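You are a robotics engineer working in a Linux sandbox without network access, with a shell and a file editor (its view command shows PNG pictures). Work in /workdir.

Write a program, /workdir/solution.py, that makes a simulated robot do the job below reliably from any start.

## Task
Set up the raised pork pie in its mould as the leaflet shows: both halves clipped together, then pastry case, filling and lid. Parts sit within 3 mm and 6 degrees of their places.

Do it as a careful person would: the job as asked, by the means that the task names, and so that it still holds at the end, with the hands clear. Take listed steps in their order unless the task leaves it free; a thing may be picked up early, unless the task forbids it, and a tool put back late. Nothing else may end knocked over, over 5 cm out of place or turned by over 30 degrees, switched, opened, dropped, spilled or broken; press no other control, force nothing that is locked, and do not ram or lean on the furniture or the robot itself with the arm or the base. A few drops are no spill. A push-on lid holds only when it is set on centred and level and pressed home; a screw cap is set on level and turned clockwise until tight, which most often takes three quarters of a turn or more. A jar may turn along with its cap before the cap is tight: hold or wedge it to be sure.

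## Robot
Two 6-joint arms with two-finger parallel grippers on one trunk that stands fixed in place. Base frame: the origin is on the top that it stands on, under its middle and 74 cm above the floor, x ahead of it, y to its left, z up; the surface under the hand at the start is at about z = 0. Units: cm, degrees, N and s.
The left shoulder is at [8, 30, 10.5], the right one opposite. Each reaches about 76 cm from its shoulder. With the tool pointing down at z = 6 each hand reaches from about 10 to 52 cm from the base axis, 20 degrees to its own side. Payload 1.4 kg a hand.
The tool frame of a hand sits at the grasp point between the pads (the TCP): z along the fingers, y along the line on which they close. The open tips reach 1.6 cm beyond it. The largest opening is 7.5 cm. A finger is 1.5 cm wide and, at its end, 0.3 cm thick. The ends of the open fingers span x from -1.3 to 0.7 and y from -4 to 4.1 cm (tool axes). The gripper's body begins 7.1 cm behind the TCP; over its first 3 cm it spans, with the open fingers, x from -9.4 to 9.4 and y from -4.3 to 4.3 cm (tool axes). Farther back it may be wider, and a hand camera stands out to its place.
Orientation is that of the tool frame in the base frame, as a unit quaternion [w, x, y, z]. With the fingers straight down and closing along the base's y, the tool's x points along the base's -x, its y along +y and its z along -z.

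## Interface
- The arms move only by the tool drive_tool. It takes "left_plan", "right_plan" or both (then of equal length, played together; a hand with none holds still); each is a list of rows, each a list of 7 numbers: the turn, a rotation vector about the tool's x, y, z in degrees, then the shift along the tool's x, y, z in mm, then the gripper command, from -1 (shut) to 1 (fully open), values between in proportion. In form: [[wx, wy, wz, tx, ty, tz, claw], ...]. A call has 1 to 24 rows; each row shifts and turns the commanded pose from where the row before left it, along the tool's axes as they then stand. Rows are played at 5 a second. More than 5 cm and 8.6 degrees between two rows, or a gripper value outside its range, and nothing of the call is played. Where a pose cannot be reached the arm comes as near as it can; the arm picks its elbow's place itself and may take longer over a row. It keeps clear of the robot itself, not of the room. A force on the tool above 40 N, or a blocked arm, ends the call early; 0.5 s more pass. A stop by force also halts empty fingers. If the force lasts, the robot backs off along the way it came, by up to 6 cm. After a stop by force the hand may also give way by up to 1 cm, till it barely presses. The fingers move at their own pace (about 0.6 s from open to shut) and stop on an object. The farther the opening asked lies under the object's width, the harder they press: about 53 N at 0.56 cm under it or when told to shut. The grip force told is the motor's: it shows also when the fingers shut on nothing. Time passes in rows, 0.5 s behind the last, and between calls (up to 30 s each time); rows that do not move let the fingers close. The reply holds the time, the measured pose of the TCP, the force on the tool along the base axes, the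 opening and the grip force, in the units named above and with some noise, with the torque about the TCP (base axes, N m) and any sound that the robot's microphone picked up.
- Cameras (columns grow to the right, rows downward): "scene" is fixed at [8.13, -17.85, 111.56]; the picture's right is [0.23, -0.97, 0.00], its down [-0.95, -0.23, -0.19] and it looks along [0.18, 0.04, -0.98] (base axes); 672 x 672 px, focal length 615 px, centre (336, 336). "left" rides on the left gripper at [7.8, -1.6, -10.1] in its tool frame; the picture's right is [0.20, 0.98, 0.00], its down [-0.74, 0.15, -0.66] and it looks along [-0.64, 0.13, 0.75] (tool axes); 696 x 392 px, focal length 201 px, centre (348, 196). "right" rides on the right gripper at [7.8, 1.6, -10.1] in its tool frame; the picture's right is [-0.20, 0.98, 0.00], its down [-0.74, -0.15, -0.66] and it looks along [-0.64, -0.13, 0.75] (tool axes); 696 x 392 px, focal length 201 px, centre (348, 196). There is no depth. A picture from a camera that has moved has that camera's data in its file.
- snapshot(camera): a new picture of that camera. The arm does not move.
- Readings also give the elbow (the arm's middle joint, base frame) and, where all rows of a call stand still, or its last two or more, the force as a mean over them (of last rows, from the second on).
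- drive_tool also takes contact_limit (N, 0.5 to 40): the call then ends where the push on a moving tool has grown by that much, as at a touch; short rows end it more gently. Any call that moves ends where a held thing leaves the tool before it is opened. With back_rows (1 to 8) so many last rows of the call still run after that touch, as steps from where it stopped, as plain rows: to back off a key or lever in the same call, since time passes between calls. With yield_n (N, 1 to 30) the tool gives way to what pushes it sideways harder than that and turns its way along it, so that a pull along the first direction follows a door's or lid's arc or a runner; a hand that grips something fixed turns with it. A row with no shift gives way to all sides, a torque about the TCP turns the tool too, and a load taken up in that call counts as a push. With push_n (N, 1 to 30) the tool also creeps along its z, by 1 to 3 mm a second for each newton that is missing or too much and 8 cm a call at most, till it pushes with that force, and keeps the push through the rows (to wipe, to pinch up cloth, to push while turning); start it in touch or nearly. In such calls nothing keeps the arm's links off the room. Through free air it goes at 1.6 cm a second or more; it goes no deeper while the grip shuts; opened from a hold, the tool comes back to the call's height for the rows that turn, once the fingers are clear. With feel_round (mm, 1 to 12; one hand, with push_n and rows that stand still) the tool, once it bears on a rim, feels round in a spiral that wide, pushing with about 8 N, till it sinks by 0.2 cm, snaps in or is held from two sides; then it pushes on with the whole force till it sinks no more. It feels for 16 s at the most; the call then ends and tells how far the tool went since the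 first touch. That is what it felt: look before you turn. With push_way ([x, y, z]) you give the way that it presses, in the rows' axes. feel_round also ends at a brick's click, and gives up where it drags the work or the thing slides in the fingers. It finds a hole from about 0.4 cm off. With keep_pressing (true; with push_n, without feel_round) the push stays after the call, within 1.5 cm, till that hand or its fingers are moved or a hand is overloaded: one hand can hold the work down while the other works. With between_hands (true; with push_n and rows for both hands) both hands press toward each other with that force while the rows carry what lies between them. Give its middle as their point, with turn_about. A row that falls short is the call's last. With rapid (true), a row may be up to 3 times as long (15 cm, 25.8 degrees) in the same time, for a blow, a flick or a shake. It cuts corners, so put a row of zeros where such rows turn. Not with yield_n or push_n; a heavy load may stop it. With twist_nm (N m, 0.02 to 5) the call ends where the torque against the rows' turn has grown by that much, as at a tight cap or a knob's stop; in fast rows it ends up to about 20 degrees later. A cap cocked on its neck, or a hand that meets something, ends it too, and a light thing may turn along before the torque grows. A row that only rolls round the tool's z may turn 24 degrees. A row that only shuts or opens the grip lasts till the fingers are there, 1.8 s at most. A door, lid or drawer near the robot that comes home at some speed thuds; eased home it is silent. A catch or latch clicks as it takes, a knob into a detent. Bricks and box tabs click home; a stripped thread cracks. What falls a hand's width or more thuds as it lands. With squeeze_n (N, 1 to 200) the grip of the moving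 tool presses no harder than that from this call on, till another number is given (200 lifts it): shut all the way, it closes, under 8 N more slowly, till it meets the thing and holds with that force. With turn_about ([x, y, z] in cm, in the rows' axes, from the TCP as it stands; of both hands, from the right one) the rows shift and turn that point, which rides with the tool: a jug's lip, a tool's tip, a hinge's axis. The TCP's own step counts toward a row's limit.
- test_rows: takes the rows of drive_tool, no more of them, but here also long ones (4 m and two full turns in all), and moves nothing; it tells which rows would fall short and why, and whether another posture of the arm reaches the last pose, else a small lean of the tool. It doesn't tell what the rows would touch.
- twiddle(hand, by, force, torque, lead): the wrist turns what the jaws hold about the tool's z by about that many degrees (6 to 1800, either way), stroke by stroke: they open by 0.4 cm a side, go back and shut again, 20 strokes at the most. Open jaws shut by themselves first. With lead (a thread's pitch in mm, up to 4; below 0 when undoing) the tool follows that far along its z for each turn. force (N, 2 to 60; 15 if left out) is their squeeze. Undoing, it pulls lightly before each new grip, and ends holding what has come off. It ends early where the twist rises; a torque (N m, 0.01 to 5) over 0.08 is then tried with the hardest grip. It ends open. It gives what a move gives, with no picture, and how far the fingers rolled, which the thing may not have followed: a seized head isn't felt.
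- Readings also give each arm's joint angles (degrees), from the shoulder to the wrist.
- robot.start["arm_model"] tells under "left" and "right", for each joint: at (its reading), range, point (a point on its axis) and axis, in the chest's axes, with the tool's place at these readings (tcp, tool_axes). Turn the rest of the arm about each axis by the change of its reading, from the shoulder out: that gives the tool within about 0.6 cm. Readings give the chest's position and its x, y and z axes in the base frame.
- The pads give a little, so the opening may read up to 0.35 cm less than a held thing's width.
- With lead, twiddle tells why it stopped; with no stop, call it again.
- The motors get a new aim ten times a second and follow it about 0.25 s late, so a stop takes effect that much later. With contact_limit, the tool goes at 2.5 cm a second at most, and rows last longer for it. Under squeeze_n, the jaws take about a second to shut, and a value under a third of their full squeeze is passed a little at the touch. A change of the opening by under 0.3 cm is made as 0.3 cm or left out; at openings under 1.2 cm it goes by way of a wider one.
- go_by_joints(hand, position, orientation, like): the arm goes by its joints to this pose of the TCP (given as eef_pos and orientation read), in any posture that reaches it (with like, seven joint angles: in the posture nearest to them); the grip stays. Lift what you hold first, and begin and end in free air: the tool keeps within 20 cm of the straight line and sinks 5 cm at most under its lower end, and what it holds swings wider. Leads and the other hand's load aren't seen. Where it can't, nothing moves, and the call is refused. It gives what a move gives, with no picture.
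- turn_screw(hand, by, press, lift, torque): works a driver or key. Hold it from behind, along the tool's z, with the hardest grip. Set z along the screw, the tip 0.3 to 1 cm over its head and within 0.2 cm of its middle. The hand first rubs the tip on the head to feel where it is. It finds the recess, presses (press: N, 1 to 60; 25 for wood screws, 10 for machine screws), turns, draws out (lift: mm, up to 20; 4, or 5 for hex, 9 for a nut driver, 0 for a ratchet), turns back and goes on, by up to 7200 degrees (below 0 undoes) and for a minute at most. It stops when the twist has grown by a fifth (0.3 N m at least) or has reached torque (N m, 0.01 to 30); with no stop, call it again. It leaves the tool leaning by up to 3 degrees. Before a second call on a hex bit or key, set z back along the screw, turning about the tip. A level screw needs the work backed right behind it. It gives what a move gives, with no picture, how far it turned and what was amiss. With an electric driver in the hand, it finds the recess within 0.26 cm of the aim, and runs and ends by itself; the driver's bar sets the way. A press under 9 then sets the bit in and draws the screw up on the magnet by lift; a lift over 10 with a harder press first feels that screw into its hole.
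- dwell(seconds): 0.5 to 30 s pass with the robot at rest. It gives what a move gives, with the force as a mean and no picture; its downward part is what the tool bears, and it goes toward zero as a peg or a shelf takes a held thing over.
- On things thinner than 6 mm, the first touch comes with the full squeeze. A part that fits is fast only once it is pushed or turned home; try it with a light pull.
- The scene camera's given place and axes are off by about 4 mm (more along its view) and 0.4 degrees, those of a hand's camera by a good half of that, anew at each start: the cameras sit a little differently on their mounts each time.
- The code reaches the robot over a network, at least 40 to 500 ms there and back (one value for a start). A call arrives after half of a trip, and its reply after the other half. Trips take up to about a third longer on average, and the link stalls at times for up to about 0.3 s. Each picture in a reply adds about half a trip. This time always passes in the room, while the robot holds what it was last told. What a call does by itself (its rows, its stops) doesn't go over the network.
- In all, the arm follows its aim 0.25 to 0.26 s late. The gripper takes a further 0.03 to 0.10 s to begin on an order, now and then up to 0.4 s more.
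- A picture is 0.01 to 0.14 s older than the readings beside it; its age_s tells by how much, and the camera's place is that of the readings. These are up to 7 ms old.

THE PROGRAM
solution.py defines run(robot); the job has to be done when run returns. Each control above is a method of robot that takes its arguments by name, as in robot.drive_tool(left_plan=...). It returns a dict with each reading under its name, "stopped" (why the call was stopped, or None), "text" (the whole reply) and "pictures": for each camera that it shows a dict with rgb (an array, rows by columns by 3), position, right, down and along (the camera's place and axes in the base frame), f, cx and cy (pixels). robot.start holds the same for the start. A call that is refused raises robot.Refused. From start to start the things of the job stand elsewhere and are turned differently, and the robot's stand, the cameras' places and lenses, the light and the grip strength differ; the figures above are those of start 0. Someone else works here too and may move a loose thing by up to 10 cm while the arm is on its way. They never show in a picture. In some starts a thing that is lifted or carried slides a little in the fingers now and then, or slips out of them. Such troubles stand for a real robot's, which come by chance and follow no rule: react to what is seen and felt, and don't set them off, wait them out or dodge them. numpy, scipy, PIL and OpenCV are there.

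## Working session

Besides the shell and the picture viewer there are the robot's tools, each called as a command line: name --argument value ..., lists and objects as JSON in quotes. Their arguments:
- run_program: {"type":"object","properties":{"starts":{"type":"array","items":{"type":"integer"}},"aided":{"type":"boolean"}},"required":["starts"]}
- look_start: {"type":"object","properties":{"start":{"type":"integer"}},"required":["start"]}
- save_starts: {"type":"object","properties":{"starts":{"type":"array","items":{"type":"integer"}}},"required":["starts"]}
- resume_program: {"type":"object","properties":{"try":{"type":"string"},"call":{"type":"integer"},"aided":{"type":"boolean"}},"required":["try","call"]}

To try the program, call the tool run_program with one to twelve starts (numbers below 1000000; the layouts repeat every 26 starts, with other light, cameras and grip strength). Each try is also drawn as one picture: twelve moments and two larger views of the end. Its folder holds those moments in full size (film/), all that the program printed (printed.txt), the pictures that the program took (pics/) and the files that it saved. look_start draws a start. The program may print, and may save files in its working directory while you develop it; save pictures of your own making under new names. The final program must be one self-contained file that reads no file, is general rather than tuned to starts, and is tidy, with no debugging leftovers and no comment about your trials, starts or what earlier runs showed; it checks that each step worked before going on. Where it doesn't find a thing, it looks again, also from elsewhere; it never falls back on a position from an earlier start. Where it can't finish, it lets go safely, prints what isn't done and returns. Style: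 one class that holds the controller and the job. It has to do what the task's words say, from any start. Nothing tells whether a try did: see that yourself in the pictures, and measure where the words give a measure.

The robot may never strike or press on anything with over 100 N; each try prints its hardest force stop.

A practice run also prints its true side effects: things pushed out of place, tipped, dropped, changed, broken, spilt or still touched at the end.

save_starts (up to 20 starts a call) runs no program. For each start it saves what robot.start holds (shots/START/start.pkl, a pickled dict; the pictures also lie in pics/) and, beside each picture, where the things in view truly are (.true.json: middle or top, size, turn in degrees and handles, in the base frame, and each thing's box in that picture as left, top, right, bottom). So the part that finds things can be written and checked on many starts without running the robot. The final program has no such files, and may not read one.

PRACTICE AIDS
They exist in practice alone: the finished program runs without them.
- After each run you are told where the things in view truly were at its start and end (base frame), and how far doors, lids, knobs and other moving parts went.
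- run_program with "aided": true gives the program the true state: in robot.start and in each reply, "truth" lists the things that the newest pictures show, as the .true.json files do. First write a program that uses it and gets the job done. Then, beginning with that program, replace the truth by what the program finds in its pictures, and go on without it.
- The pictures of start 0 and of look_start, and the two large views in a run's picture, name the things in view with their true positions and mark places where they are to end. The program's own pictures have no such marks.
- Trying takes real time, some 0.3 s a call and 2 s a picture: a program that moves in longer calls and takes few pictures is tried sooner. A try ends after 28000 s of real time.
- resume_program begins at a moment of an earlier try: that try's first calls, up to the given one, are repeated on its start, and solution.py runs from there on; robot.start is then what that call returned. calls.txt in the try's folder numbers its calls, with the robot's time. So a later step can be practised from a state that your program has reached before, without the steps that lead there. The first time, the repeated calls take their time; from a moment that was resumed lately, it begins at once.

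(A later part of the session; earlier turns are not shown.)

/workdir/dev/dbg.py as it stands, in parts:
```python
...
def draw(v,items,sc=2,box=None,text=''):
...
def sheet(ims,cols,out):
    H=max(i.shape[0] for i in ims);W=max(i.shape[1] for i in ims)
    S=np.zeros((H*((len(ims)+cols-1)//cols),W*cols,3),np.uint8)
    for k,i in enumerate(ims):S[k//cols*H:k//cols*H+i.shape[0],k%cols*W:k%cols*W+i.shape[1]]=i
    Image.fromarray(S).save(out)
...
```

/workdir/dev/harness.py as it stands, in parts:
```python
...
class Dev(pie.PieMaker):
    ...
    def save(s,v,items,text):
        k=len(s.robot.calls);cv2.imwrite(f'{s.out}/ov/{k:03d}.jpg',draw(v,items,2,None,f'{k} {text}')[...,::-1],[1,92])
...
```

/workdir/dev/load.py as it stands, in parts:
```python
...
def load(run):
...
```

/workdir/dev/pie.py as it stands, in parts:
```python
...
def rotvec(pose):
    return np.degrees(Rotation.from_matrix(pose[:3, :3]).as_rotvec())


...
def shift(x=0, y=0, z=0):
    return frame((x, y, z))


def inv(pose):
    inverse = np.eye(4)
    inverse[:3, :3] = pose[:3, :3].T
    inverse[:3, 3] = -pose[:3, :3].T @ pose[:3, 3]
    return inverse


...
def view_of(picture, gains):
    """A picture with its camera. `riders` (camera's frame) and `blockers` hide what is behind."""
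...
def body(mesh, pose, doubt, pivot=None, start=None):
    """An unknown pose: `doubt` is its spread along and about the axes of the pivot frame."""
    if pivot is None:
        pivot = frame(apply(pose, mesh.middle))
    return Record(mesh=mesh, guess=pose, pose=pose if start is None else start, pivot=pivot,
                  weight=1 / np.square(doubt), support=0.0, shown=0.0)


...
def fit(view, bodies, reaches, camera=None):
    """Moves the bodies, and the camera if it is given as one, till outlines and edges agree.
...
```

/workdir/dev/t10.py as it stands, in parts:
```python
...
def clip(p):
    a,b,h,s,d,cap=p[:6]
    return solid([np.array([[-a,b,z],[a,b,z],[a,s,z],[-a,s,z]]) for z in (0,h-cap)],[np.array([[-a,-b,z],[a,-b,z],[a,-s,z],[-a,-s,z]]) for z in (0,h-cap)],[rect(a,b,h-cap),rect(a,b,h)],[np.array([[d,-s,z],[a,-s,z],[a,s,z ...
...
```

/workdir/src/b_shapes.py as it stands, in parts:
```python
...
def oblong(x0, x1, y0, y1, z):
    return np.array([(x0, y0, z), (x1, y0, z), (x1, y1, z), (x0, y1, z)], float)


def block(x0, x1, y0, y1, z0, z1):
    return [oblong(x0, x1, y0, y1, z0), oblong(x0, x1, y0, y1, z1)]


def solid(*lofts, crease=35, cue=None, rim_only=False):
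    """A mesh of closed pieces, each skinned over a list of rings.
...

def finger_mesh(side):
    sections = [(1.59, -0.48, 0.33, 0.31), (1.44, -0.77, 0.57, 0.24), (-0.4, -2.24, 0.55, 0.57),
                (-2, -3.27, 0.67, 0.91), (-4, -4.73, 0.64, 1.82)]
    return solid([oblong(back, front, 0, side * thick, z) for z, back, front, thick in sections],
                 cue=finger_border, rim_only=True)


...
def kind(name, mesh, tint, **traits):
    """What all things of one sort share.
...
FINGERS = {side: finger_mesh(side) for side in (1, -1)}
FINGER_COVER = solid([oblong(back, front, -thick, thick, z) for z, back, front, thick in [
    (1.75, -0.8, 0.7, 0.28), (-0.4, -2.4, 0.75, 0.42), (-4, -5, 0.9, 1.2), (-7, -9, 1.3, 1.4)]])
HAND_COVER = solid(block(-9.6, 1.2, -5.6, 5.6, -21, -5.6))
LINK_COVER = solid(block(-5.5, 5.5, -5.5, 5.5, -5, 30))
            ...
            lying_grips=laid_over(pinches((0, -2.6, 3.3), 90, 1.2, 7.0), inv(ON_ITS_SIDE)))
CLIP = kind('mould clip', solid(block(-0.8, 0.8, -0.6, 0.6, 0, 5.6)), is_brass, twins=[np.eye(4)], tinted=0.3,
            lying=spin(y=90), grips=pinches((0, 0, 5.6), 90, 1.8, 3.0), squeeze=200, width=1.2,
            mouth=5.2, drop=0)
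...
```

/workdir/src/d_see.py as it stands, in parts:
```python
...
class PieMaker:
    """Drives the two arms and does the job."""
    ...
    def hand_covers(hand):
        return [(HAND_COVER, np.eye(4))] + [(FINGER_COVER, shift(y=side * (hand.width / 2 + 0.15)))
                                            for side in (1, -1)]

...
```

```bash
cd /workdir && cat stub.py && cat dev/harness.py && cat dev/dbg.py && cat build.sh && ls && ls tries 2>/dev/null | tail; cat dev/t_plan.py
```

```text
import sys
sys.path.insert(0,'/workdir/dev')
import harness
def run(robot): harness.go(robot)
"""dev only: records replies, logs what the controller does, saves overlays."""
import pickle,traceback,time,os,zlib
from dbg import *
import pie
class Rec:
    def __init__(s,robot):s.r=robot;s.start=robot.start;s.Refused=robot.Refused;s.calls=[];s.truth=robot.start.get('truth');s.last=robot.start
    def __getattr__(s,n):
        def f(**k):
            r=getattr(s.r,n)(**k);s.calls.append((n,k,r));s.truth=r.get('truth') or s.truth
            if 'clock' in r:s.last=r
            return r
        return f
class Replay:
    class Refused(Exception):pass
    def __init__(s,path):s.start,s.log=pickle.load(open(path,'rb'));s.i=0
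    def __getattr__(s,n):
        def f(**k):
            if s.i>=len(s.log):raise SystemExit('end of log')
            m,k0,r=s.log[s.i];s.i+=1
            if m!=n or k.get('camera')!=k0.get('camera'):raise SystemExit(f'diverged at {s.i}')
            return r
        return f
def f6(T):return '[%.2f %.2f %.2f|%.1f %.1f %.1f]'%(*T[:3,3],*rotvec(T))
def nm(p):return p.kind.name.split()[1]
class Dev(pie.PieMaker):
    def __init__(s,robot,out='.'):
        s.out=out;s.f=open(out+'/dev.log','w');s.depth=0;s.n=0;s.states=[];os.makedirs(out+'/ov',exist_ok=True);super().__init__(robot)
    def say(s,*a):print('%3d'%len(s.robot.calls),' '*s.depth,*a,file=s.f,flush=True)
    def save(s,v,items,text):
        k=len(s.robot.calls);cv2.imwrite(f'{s.out}/ov/{k:03d}.jpg',draw(v,items,2,None,f'{k} {text}')[...,::-1],[1,92])
    def look(s,hand,watched=(),*a,**k):
        before=hand.pose;s.view=None
        try:return super().look(hand,watched,*a,**k)
        finally:
            v=s.view;t=f'look {hand.side[0]} fix {(hand.pose[:3,3]-before[:3,3])} {apart(before,hand.pose)[1]:.1f} brd {s.bs:.2f}'
            items=[(BOARD,s.board,(0,255,255))]+[(p.kind.mesh,p.pose) for p in watched if p.pose is not None]
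            if hand.part:
                t+=f' held {hand.hold_support:.2f} d{f6(inv(hand.grasp)@hand.hold)} at {f6(inv(s.base.pose)@hand.pose@hand.hold)} F{hand.force} w{hand.width}';items.append((hand.part.kind.mesh,hand.pose@hand.hold,(0,0,255)))
            for p in watched:t+=f' {nm(p)} {getattr(p,"support",0):.2f}/{getattr(p,"shown",0):.1f}'+(f6(inv(s.base.pose)@p.pose) if p.placed else f6(inv(s.board)@p.pose) if p.pose is not None else '')
            s.say(t)
            if v is not None:s.save(v,items,'')
            s.states.append(dict(call=len(s.robot.calls),side=hand.side,cam=hand.pose@hand.mount,tool=hand.pose,width=hand.width,board=s.board,held=hand.part and (nm(hand.part),hand.pose@hand.hold),parts=[(nm(p),p.pose,p.placed) for p in s.standing()]))
    def snapshot(s,c):s.view=super().snapshot(c);return s.view
    bs=0
    def register(s,*a,**k):r=super().register(*a,**k);s.bs=r[0].support;return r
    def inspect(s,hand,part):
        r=super().inspect(hand,part);e=s.robot.truth and vs_truth(s,part,s.robot.truth)
        s.say('inspect',nm(part),'%.2f'%r.rating,f6(inv(s.board)@part.pose),e);s.save(s.view,[(BOARD,s.board,(0,255,255)),(part.kind.mesh,part.pose)],'inspect');return r
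    def take_stock(s,v):
        super().take_stock(v);t=[]
        for p in [s.base]+s.parts:
            if p.placed:continue
            e=p.pose is not None and s.robot.truth and vs_truth(s,p,s.robot.truth)
            if p.pose is None:t.append(nm(p)+' MISSING')
            elif e and (norm(e[0])>.8 or abs(e[1])>8 or abs(e[2][0]-e[2][1])>9):t.append(f'{nm(p)} off {e}')
        s.say('stock',*t);s.save(v,[(BOARD,s.board,(0,255,255))]+[(p.kind.mesh,p.pose) for p in s.standing()],'stock')
    def choose_take(s,part):
        t=super().choose_take(part);s.say('take',nm(part),t.hand.side,'%.1f'%t.cost,f6(t.on_part@POINTING_DOWN),'aside' if t.seat is None else '',joints_for(t.hand.arm,part.pose@t.on_part).round());return t
    def settle(s,hand,goal,tol):
        a=norm(s.misses(hand,hand.pose,goal)).max();n=len(s.robot.calls);super().settle(hand,goal,tol)
        if len(s.robot.calls)>n:s.say('settle %.2f -> %.2f (%.2f) in %d'%(a,norm(s.misses(hand,hand.pose,goal)).max(),tol,len(s.robot.calls)-n),'sag',hand.sag)
    def glide(s,hand,*goals,**k):
        super().glide(hand,*goals,**k);s.say('glide',hand.side[0],len(goals),goals[-1][:3,3],'miss',hand.pose[:3,3]-goals[-1][:3,3],'F',hand.force)
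    def set_fingers(s,hand,o,*a,**k):
        super().set_fingers(hand,o,*a,**k);s.say('fingers',round(o,2),'->',hand.width,s.robot.last[hand.side+'_grasp_force'],'N')
    def play(s,hand,aims,**k):
        super().play(hand,aims,**k)
        for line in s.robot.last['text'].split('\n'):
            if any(w in line.lower() for w in('sound','heard','microphone','short','click','thud')):s.say('!!',line[:200])
def go(robot,out='.',main=None):
    r=Rec(robot);m=Dev(r,out)
    try:main(m) if main else m.run()
    except Exception as e:
        m.say(traceback.format_exc());print('FAILED',repr(e)[:300])
    finally:
        if not isinstance(robot,Replay):pickle.dump((r.start,r.calls),open(out+'/calls.pkl','wb'))
        pickle.dump(m.states,open(out+'/states.pkl','wb'))
from pie import *
from PIL import Image
np.set_printoptions(precision=2,suppress=True,linewidth=200)
def draw(v,items,sc=2,box=None,text=''):
    im=cv2.resize(np.clip(v.image,0,255).astype(np.uint8),None,fx=sc,fy=sc,interpolation=cv2.INTER_CUBIC)
    for m,T,*col in items:
        P,D=outline(v,m,T,2.5);P=apply(T,P);P=P[in_sight(v,P,[(a,b) for a,b,*_ in items if b is not T])]
        for q in (pixels_of(v,apply(inv(v.pose),P))+.5)*sc-.5:
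            cv2.circle(im,(int(round(q[0]*16)),int(round(q[1]*16))),10 if sc<4 else 18,col[0] if col else (0,255,0),-1,cv2.LINE_AA,4)
    if box is not None: im=np.ascontiguousarray(im[int(box[1]*sc):int(box[3]*sc),int(box[0]*sc):int(box[2]*sc)])
    if text:cv2.putText(im,text,(4,18),0,.6,(0,0,0),4);cv2.putText(im,text,(4,18),0,.6,(255,255,0),1)
    return im
def sheet(ims,cols,out):
    H=max(i.shape[0] for i in ims);W=max(i.shape[1] for i in ims)
    S=np.zeros((H*((len(ims)+cols-1)//cols),W*cols,3),np.uint8)
    for k,i in enumerate(ims):S[k//cols*H:k//cols*H+i.shape[0],k%cols*W:k%cols*W+i.shape[1]]=i
    Image.fromarray(S).save(out)
def vs_truth(m,part,things):
    """position error (cm, board-relative), yaw error, (tilt, true tilt)"""
    b=[t for t in things if 'board' in t['name']]
    A=frame((*b[0]['centre'][:2],0),(0,0,b[0]['yaw']))@inv(m.board) if b else np.eye(4)
    P=A@part.pose;mid=part.kind.mesh.middle.copy()
    if part.kind is LID:mid[2]=1.4
    c=apply(P,mid);ts=[t for t in things if t['name']==part.kind.name]
    if not ts:return None
    t=min(ts,key=lambda t:norm(c-t['centre']));per=360 if part.kind in(HALF,CLIP) and t['tilt']<60 else 180
    return c-t['centre'],(heading(P)-t['yaw']+per/2)%per-per/2,(round(tilt(P)),t['tilt'])
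#!/bin/sh
cd /workdir/src && cat [a-z]_*.py > ../dev/pie.py
build.sh
dev
pics
runs
shots
solution.py
src
start0
stub.py
tools
import sys,pickle,json,time,glob
from dbg import *
class Fake:
    def __init__(s,st):s.start=st
def truth_pose(kind,t,board):
    R=spin(z=t['yaw']);c=np.array(t['centre']);mid=kind.mesh.middle.copy()
    if kind is LID:mid[2]=1.4
    if t['tilt']>55: R=R@spin(x=90)
    elif t['tilt']>3:
        l=apply(inv(board),c);d=np.array([np.sign(l[0]),0,0]) if abs(l[0])-28>abs(l[1])-14 else np.array([0,np.sign(l[1]),0]);d=board[:3,:3]@d
        R=frame(turn=np.cross([0,0,1],d)*t['tilt'])@R
    return frame(c)@R@frame(-mid)
def world(s):
    st=pickle.load(open(f'../shots/{s}/start.pkl','rb'));th=json.load(open(f'../shots/{s}/pics/000_scene.true.json'))['things']
    m=PieMaker(Fake(st));lid=[t for t in th if 'lid' in t['name']][0]['centre'];m.board=frame((lid[0]+.5,lid[1]+20,0),(0,0,-90));m.base.pose=m.board@shift(z=1.5)
    for p in m.parts:
        t=[t for t in th if t['name']==p.kind.name][0];th.remove(t);p.pose=truth_pose(p.kind,t,m.board)
    for h in m.hands:
        b=math.copysign(100,h.arm.foot[1]);h.pose=frame(h.arm.foot,(0,0,b))@shift(x=27,z=6)@POINTING_DOWN;h.read=joints_for(h.arm,h.pose)
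    return m
if __name__=='__main__':
  for s in map(int,sys.argv[1:]):
    m=world(s);out=[];t=time.time()
    for p in m.parts:
        for k in range(3):
            try:w=m.choose_take(p)
            except Setback as e:out.append(p.kind.name.split()[1]+' FAIL');p.pose=m.seats(p)[0];break
            out.append(f"{p.kind.name.split()[1]}:{w.hand.side[0]}{w.cost:.0f}"+('*' if w.seat is None else ''))
            if w.seat is not None:p.pose=w.seat;break
            p.pose=levelled(w.release,1.5)
        p.placed=True
    print(s,'%.0fs'%(time.time()-t),*out,flush=True)
```

```bash
cd /workdir && ls runs | tail -5; ls runs/$(ls runs | tail -1); ls runs/012* ; ls start0/pics; python3 -c "
import json
d=json.load(open('shots/4/pics/000_scene.true.json'))
for k,v in d.items():
    if k=='things':
        for t in v: print(t)
    else: print(k,v)
" | cut -c1-260
```

```text
010_start14
010_start4
011_start4
012_start4
013_start30
calls.txt
film
film.png
out.pkl
pics
printed.txt
solution.py
calls.pkl
calls.txt
dev.log
film
film.png
ov
pics
printed.txt
solution.py
states.pkl
000_left.json
000_left.png
000_right.json
000_right.png
000_scene.json
000_scene.png
time_s 0.0
{'name': 'mould half', 'centre': [23.5, -9.3, 4.1], 'size': [13.2, 3.3, 5.2], 'yaw': 1.0, 'tilt': 0, 'foot_top_z': [1.5, 6.7], 'box': [269, 327, 296, 410]}
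{'name': 'mould half', 'centre': [44.3, -23.1, 4.1], 'size': [13.2, 3.3, 5.2], 'yaw': -96.0, 'tilt': 0, 'foot_top_z': [1.5, 6.7], 'box': [336, 249, 411, 286]}
{'name': 'mould clip', 'centre': [24.5, -19.0, 4.3], 'size': [1.6, 1.2, 5.6], 'yaw': -90.0, 'tilt': 0, 'foot_top_z': [1.5, 7.1], 'box': [333, 361, 343, 376]}
{'name': 'mould clip', 'centre': [24.5, -45.0, 4.3], 'size': [1.6, 1.2, 5.6], 'yaw': -90.0, 'tilt': 0, 'foot_top_z': [1.5, 7.1], 'box': [483, 380, 501, 395]}
{'name': 'pastry case', 'centre': [45.4, -40.5, 4.3], 'size': [8.8, 6.0, 5.6], 'yaw': -109.0, 'tilt': 0, 'foot_top_z': [1.5, 7.1], 'box': [447, 246, 501, 292]}
{'name': 'pork filling', 'centre': [23.6, -33.6, 3.6], 'size': [7.4, 4.6, 4.1], 'yaw': -139.0, 'tilt': 0, 'foot_top_z': [1.5, 5.6], 'box': [405, 364, 441, 406]}
{'name': 'pastry lid', 'centre': [33.5, -52.0, 3.7], 'size': [9.2, 6.4, 2.8], 'yaw': -90.0, 'tilt': 0, 'foot_top_z': [2.3, 5.1], 'box': [507, 325, 561, 362]}
{'name': 'mould base', 'centre': [34.0, -32.0, 1.9], 'size': [16.0, 9.0, 0.7], 'yaw': -90.0, 'tilt': 0, 'foot_top_z': [1.5, 2.2], 'box': [371, 301, 464, 358]}
{'name': 'red prep board', 'centre': [34.0, -32.0, 1.8], 'size': [56.0, 28.0, 3.5], 'yaw': -90.0, 'tilt': 0, 'foot_top_z': [0.0, 3.5], 'box': [249, 240, 578, 425]}
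```

View /workdir/start0/pics/000_scene.png

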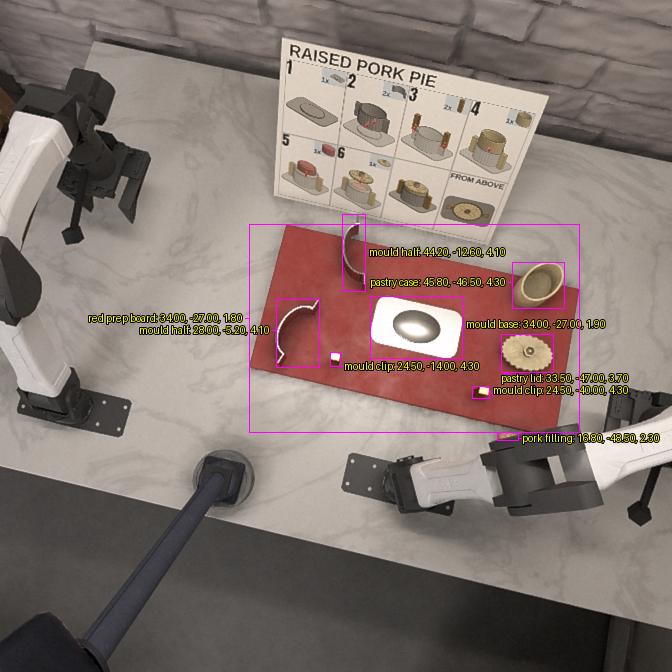

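```bash
cd /workdir && ls runs/012_start4/ov | tr '\n' ' '; echo; grep -n "take\|held" runs/012_start4/dev.log | awk 'NR>26' | cut -c1-170 | tail -32; cat tools/crop.py
```

```text
002.jpg 005.jpg 008.jpg 010.jpg 013.jpg 016.jpg 019.jpg 021.jpg 028.jpg 029.jpg 036.jpg 043.jpg 050.jpg 052.jpg 059.jpg 061.jpg 064.jpg 066.jpg 069.jpg 071.jpg 078.jpg 081.jpg 085.jpg 087.jpg 094.jpg 095.jpg 102.jpg 109.jpg 116.jpg 123.jpg 130.jpg 137.jpg 146.jpg 148.jpg 151.jpg 156.jpg 161.jpg 165.jpg 169.jpg 171.jpg 177.jpg 179.jpg 181.jpg 187.jpg 190.jpg 192.jpg 194.jpg 198.jpg 201.jpg 205.jpg 207.jpg 209.jpg 212.jpg 220.jpg 227.jpg 234.jpg 238.jpg 243.jpg 251.jpg 253.jpg 
81:148  take clip right 3.5 [0.61 -0.00 5.38|15.7 -0.0 179.3]  [ 34. -11. 126.  59.  -8. -57.]
85:151  take clip right 3.5 [0.61 -0.00 5.38|15.7 -0.0 179.3]  [ 34. -12. 127.  59.  -8. -57.]
95:165  look r fix [ 0.01  0.04 -0.  ] 0.0 brd 0.83 held 0.49 d[-0.02 0.02 0.02|0.0 0.1 0.1] at [-13.76 -8.50 3.02|0.2 0.3 -3.5] F[-0.6  0.4 -1.7] w1.13
97:169  look r fix [-0.05  0.38  0.09] 0.4 brd 0.79 held 0.52 d[-0.04 0.02 0.04|0.1 0.1 -0.1] at [-6.49 -0.14 6.94|-1.0 -1.3 -178.5] F[ 1.6  0.  -0.1] w1.13 base 0.80/0.7
99:171  look r fix [-0.06  0.   -0.01] 0.2 brd 0.77 held 0.57 d[-0.04 0.02 0.03|0.1 0.1 -0.1] at [-6.08 -0.25 5.89|-0.3 -0.8 -176.5] F[-0.5 -0.7 -0.7] w1.13 base 0.78/0.7
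101:177  look r fix [-0.01  0.02 -0.01] 0.2 brd 0.80 held 0.57 d[-0.03 0.03 0.04|0.2 0.0 0.1] at [-6.20 -0.31 5.90|-1.3 -0.5 -174.9] F[ 0.1 -0.2 -0.8] w1.13 base 0.77/0.7
103:179  look r fix [-0.   -0.09  0.03] 0.3 brd 0.82 held 0.59 d[-0.04 0.03 0.02|0.3 0.1 -0.1] at [-5.96 -0.03 4.99|-0.3 0.2 -176.9] F[ 0.8 -0.4  0.1] w1.13 base 0.78/0.7
105:181  look r fix [-0.08 -0.02 -0.01] 0.1 brd 0.85 held 0.53 d[-0.03 0.04 0.02|0.3 0.1 -0.1] at [-6.15 -0.26 0.38|-0.4 -0.3 -176.0] F[-0.1 -0.4  1.1] w1.13 base 0.71/0.
107:187  look r fix [0.04 0.03 0.  ] 0.3 brd 0.85 held 0.51 d[-0.03 0.05 0.02|0.4 0.1 -0.0] at [-6.23 -0.32 0.38|-0.7 -0.2 -175.9] F[-1.3 -1.1  0.4] w1.13 base 0.72/0.7[0
113:192  take clip right 2.7 [-0.61 0.00 5.38|0.0 -10.0 0.0]  [-38.  -8. 124.  58.   9.  51.]
117:194  take clip right 2.8 [-0.61 0.00 5.38|0.0 -10.0 0.0]  [-39.  -7. 123.  58.   9.  53.]
127:205  look r fix [0.07 0.02 0.  ] 0.1 brd 0.84 held 0.38 d[0.02 -0.05 0.02|-0.4 0.0 0.0] at [12.01 -9.28 2.93|-1.3 0.5 -3.1] F[-0.2  0.5 -0.5] w1.12
129:207  look r fix [ 0.28 -0.04 -0.08] 0.4 brd 0.85 held 0.49 d[0.03 -0.04 0.02|-0.2 -0.1 0.1] at [6.33 0.66 6.88|-0.1 0.1 3.0] F[-0.9  0.1 -0.9] w1.12 base 0.67/0.4[0.6
131:209  look r fix [ 0.03  0.07 -0.02] 0.2 brd 0.85 held 0.59 d[0.00 0.00 0.00|0.0 0.0 0.0] at [8.86 0.30 5.55|-2.0 -18.9 3.3] F[ 0.   0.7 -0.6] w1.12 base 0.71/0.4[0.69
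134:212  look r fix [ 0.1  -0.22 -0.03] 0.3 brd 0.87 held 0.65 d[0.00 0.00 0.00|0.0 0.0 0.0] at [5.38 0.60 5.73|1.2 12.6 3.8] F[-0.1  0.1 -0.7] w1.12 base 0.80/0.7[0.67 -
137:220  look r fix [0.   0.05 0.  ] 0.4 brd 0.83 held 0.59 d[0.00 0.00 0.00|0.0 0.0 0.0] at [6.53 0.20 5.89|-1.4 0.2 2.2] F[ 0.7 -0.1 -1. ] w1.12 base 0.71/0.5[0.75 -0.6
139:227  look r fix [-0.   -0.02  0.02] 0.1 brd 0.82 held 0.57 d[0.00 -0.01 -0.00|-0.1 0.0 0.0] at [6.28 0.32 5.94|-0.2 0.5 4.6] F[-0.4 -0.5 -0.3] w1.12 base 0.73/0.6[0.7
141:234  look r fix [ 0.   -0.09 -0.  ] 0.2 brd 0.81 held 0.59 d[-0.02 0.00 -0.01|0.0 0.1 -0.0] at [6.29 0.44 5.97|-0.1 0.3 4.6] F[-1.3  0.1 -0.8] w1.12 base 0.74/0.6[0.7
143:238  look r fix [ 0.05  0.06 -0.02] 0.2 brd 0.81 held 0.59 d[0.00 0.00 0.00|0.0 0.0 0.0] at [6.62 0.44 5.32|-1.0 3.2 2.7] F[ 0.   0.5 -0.5] w1.12 base 0.69/0.6[0.84 -
145:243  look r fix [-0.   -0.02  0.05] 0.1 brd 0.83 held 0.53 d[0.00 0.00 0.00|0.0 -0.0 -0.0] at [6.29 0.46 5.93|-0.2 0.6 3.2] F[-0.4 -0.2 -0.5] w1.12 base 0.72/0.6[0.82
148:251  look r fix [-0.02 -0.03 -0.02] 0.1 brd 0.81 held 0.51 d[-0.02 -0.01 -0.01|-0.0 0.1 -0.0] at [6.29 0.60 4.93|0.2 0.5 3.5] F[ 0.5 -0.4 -0.2] w1.12 base 0.72/0.6[0.
150:253  look r fix [-0.05 -0.    0.47] 0.9 brd 0.82 held 0.47 d[-0.01 -0.01 -0.00|-0.0 0.0 -0.1] at [6.38 1.04 4.29|4.7 -1.3 3.6] F[-5.2 -0.2 21. ] w1.12 base 0.57/0.6[0
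156:    self.seat(take.hand, take.seat)
import sys
from PIL import Image, ImageDraw
# out cols size  file:x0,y0,x1,y1 ...
out=sys.argv[1];cols=int(sys.argv[2]);W=int(sys.argv[3]);items=sys.argv[4:]
cs=[]
for it in items:
    f,b=it.split(':');b=[int(x) for x in b.split(',')]
    im=Image.open(f).convert('RGB').crop(b);s=W/im.width
    c=im.resize((W,int(im.height*s)),Image.BICUBIC);ImageDraw.Draw(c).text((5,5),f.split('/')[-1],fill=(255,255,0),font_size=16);cs.append(c)
H=max(c.height for c in cs)
S=Image.new('RGB',(W*cols,H*((len(cs)+cols-1)//cols)))
for i,c in enumerate(cs): S.paste(c,((i%cols)*W,(i//cols)*H))
S.save(out)
```

```bash
cd /workdir && ls runs/012_start4/pics | grep png | tr '\n' ' ' | cut -c1-900; R=runs/012_start4/ov; python3 tools/crop.py pics/a.png 2 800 $R/177.jpg:400,200,1000,640 $R/179.jpg:400,200,1000,640 $R/220.jpg:400,200,1000,640 $R/251.jpg:400,200,1000,640
```

```text
000_left.png 000_right.png 000_scene.png 001_scene.png 002_scene.png 007_scene.png 011_right.png 014_right.png 018_right.png 022_right.png 026_right.png 028_right.png 038_right.png 039_right.png 049_right.png 059_right.png 069_right.png 072_right.png 081_right.png 083_right.png 087_right.png 089_scene.png 092_right.png 095_right.png 103_right.png 107_right.png 112_right.png 114_right.png 122_right.png 123_right.png 132_right.png 140_right.png 148_right.png 156_right.png 165_right.png 173_right.png 183_right.png 185_scene.png 188_right.png 194_right.png 199_right.png 203_right.png 208_right.png 210_right.png 217_right.png 219_right.png 221_right.png 228_right.png 231_right.png 233_scene.png 235_right.png 239_right.png 242_right.png 247_right.png 249_right.png 251_right.png 254_right.png 263_right.png 270_right.png 278_right.png 282_right.png 288_right.png 297_right.png 299_right.png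 
```

View /workdir/pics/a.png

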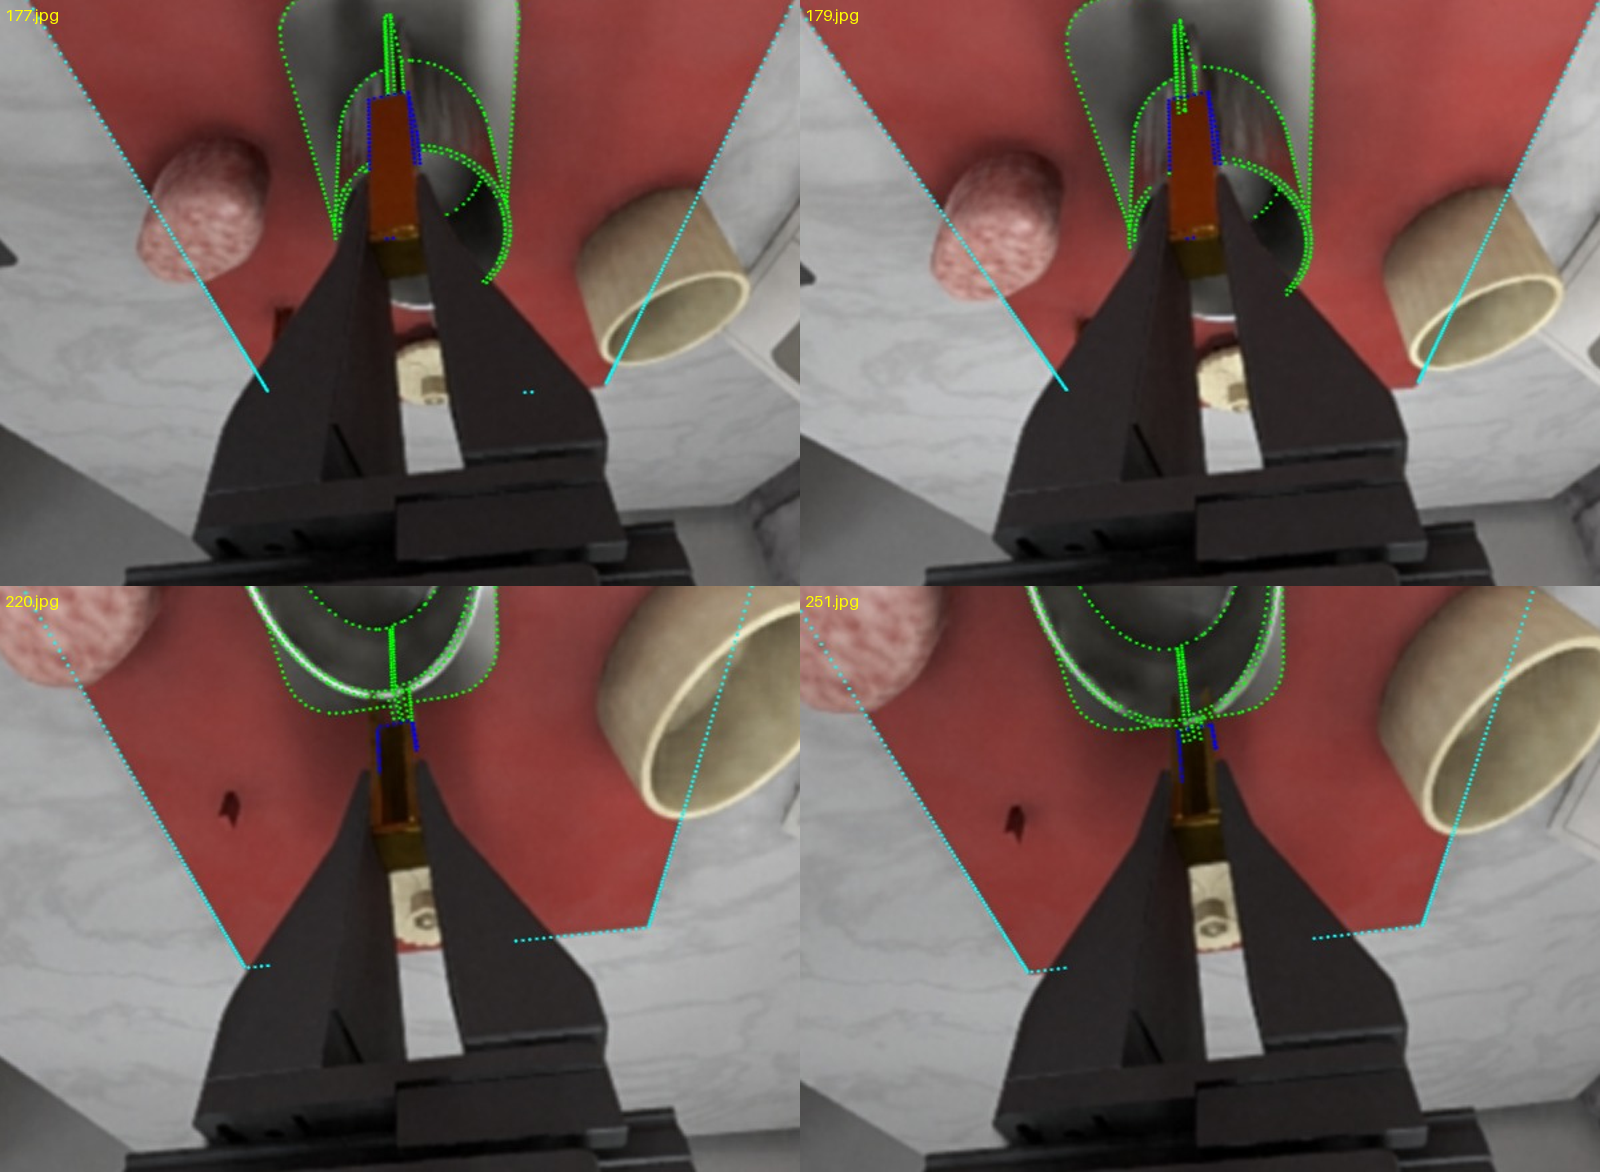

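```bash
cd /workdir && cat > tools/zoom.py <<'E'
import sys,numpy as np,cv2
from PIL import Image,ImageDraw
# out cols width gamma file:x0,y0,x1,y1 ...
out=sys.argv[1];cols=int(sys.argv[2]);W=int(sys.argv[3]);g=float(sys.argv[4]);cs=[]
for it in sys.argv[5:]:
    f,b=it.split(':');b=[int(x) for x in b.split(',')]
    im=Image.open(f).convert('RGB').crop(b);im=Image.fromarray((255*(np.asarray(im)/255.)**g).astype(np.uint8));s=W/im.width
    c=im.resize((W,int(im.height*s)),Image.BICUBIC);ImageDraw.Draw(c).text((5,5),f.split('/')[-1],fill=(255,255,0),font_size=16);cs.append(c)
H=max(c.height for c in cs);S=Image.new('RGB',(W*cols,H*((len(cs)+cols-1)//cols)))
for i,c in enumerate(cs): S.paste(c,((i%cols)*W,(i//cols)*H))
S.save(out)
E
R=runs/012_start4/pics; python3 tools/zoom.py pics/a.png 5 320 0.55 $R/208_right.png:315,110,385,230 $R/247_right.png:315,110,385,230 $R/251_right.png:315,110,385,230 $R/263_right.png:315,110,385,230 $R/297_right.png:315,110,385,230
```

```text
(no output)
```

View /workdir/pics/a.png

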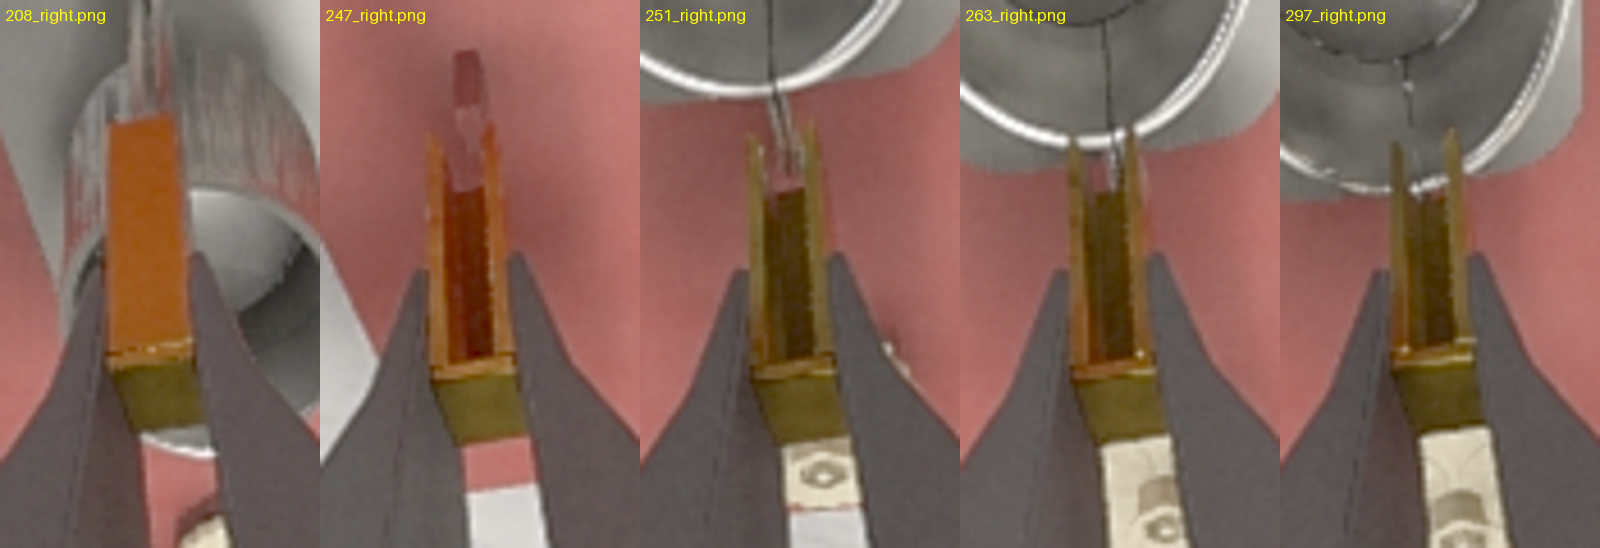

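```bash
cd /workdir && python3 - <<'E'
import re
def sub(f,a,b,n=1):
    s=open(f).read();assert s.count(a)>=1,(f,a);open(f,'w').write(s.replace(a,b) if n==0 else s.replace(a,b,n))
f='src/b_shapes.py'
sub(f,'''def finger_mesh(side):
    sections = [(1.59, -0.48, 0.33, 0.31), (1.44, -0.77, 0.57, 0.24), (-0.4, -2.24, 0.55, 0.57),
                (-2, -3.27, 0.67, 0.91), (-4, -4.73, 0.64, 1.82)]
    return solid([oblong(back, front, 0, side * thick, z) for z, back, front, thick in sections],
                 cue=finger_border, rim_only=True)
''','''def clip_mesh():
    """A capped channel, open toward -x, whose jaws taper at the foot."""
    outer = [(-0.8, 0.6), (0.8, 0.6), (0.8, -0.6), (-0.8, -0.6)]
    inner = [(-0.8, 0.3), (0.5, 0.3), (0.5, -0.3), (-0.8, -0.3)]
    return solid([np.array([(*i, 0.5), (*o, 0), (*o, 5.3), (*i, 5.3)]) for i, o in zip(inner, outer)],
                 block(-0.8, 0.8, -0.6, 0.6, 5.3, 5.6))


def finger_mesh(side, margin=0.0):
    sections = [(1.59 + margin, -0.48, 0.33, 0.31), (1.44, -0.77, 0.57, 0.24),
                (-0.4, -2.24, 0.55, 0.57), (-2, -3.27, 0.67, 0.91), (-4, -4.73, 0.64, 1.82)]
    if margin:
        sections.append((-7, -9, 1.1, 2))
    return solid([oblong(back - margin, front + margin, 0, side * (thick + margin), z)
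                  for z, back, front, thick in sections], cue=finger_border, rim_only=True)
''')
sub(f,'''FINGER_COVER = solid([oblong(back, front, -thick, thick, z) for z, back, front, thick in [
    (1.75, -0.8, 0.7, 0.28), (-0.4, -2.4, 0.75, 0.42), (-4, -5, 0.9, 1.2), (-7, -9, 1.3, 1.4)]])
''','''FINGER_COVERS = {side: finger_mesh(side, margin=0.15) for side in (1, -1)}
''')
sub(f,"CLIP = kind('mould clip', solid(block(-0.8, 0.8, -0.6, 0.6, 0, 5.6)), is_brass,","CLIP = kind('mould clip', clip_mesh(), is_brass,")
f='src/d_see.py'
sub(f,'''[(FINGER_COVER, shift(y=side * (hand.width / 2 + 0.15)))
                                            for side in (1, -1)]''','''[(cover, shift(y=side * (hand.width / 2 - 0.05)))
                                            for side, cover in FINGER_COVERS.items()]''')
E
./build.sh; cat > dev/t_clip.py <<'E'
import pickle,sys
from dbg import *
start,calls=pickle.load(open('../runs/012_start4/calls.pkl','rb'));S={s['call']:s for s in pickle.load(open('../runs/012_start4/states.pkl','rb'))}
class F:pass
r=F();r.start=start;m=PieMaker(r);hand=m.hands[0];ims=[]
for k,ref in ((165,165),(177,165),(205,205),(207,205),(209,205),(220,205),(251,205)):
    s=S[k];v=view_of(calls[k-1][2]['pictures']['right'],m.gains['right']);v.pose=s['cam'];hand.width=s['width'];mount=inv(s['tool'])@s['cam']
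    v.riders=[(a,inv(mount)@b) for a,b in m.hand_covers(hand)]
    hold=inv(S[ref]['tool'])@S[ref]['held'][1];pads=s['tool']@shift(x=-.5,z=.8)
    b=body(CLIP.mesh,s['tool']@hold,(.15,.07,.15,1.2,2,1.2),pads);fit(v,[b],(3,2,1.5,1,1,1))
    d=inv(hold)@inv(s['tool'])@b.pose;print(k,'%.2f %.2f'%(b.support,b.shown),d[:3,3],rotvec(d))
    v.image=255*(v.image.clip(0,255)/255)**.6
    ims.append(draw(v,[(CLIP.mesh,b.pose,(0,0,255))],6,(330,120,370,220),str(k)))
sheet(ims,7,'../pics/a.png')
E
cd dev; OMP_NUM_THREADS=1 python3 t_clip.py
```

```text
165 0.59 0.48 [ 0.   -0.    0.01] [-0.03  0.11  0.04]
177 0.55 0.47 [-0.02  0.01  0.02] [-0.12  0.07  0.06]
205 0.46 0.62 [-0.06 -0.01  0.01] [-0.06  0.64 -0.3 ]
207 0.45 0.62 [-0.03  0.01  0.01] [ 0.07  0.38 -0.23]
209 0.43 0.62 [-0.06  0.01  0.01] [0.13 0.63 0.02]
220 0.46 0.62 [-0.01  0.   -0.  ] [-0.04  0.11 -0.23]
251 0.40 0.61 [0.02 0.01 0.01] [-0.07 -0.04 -0.39]
```

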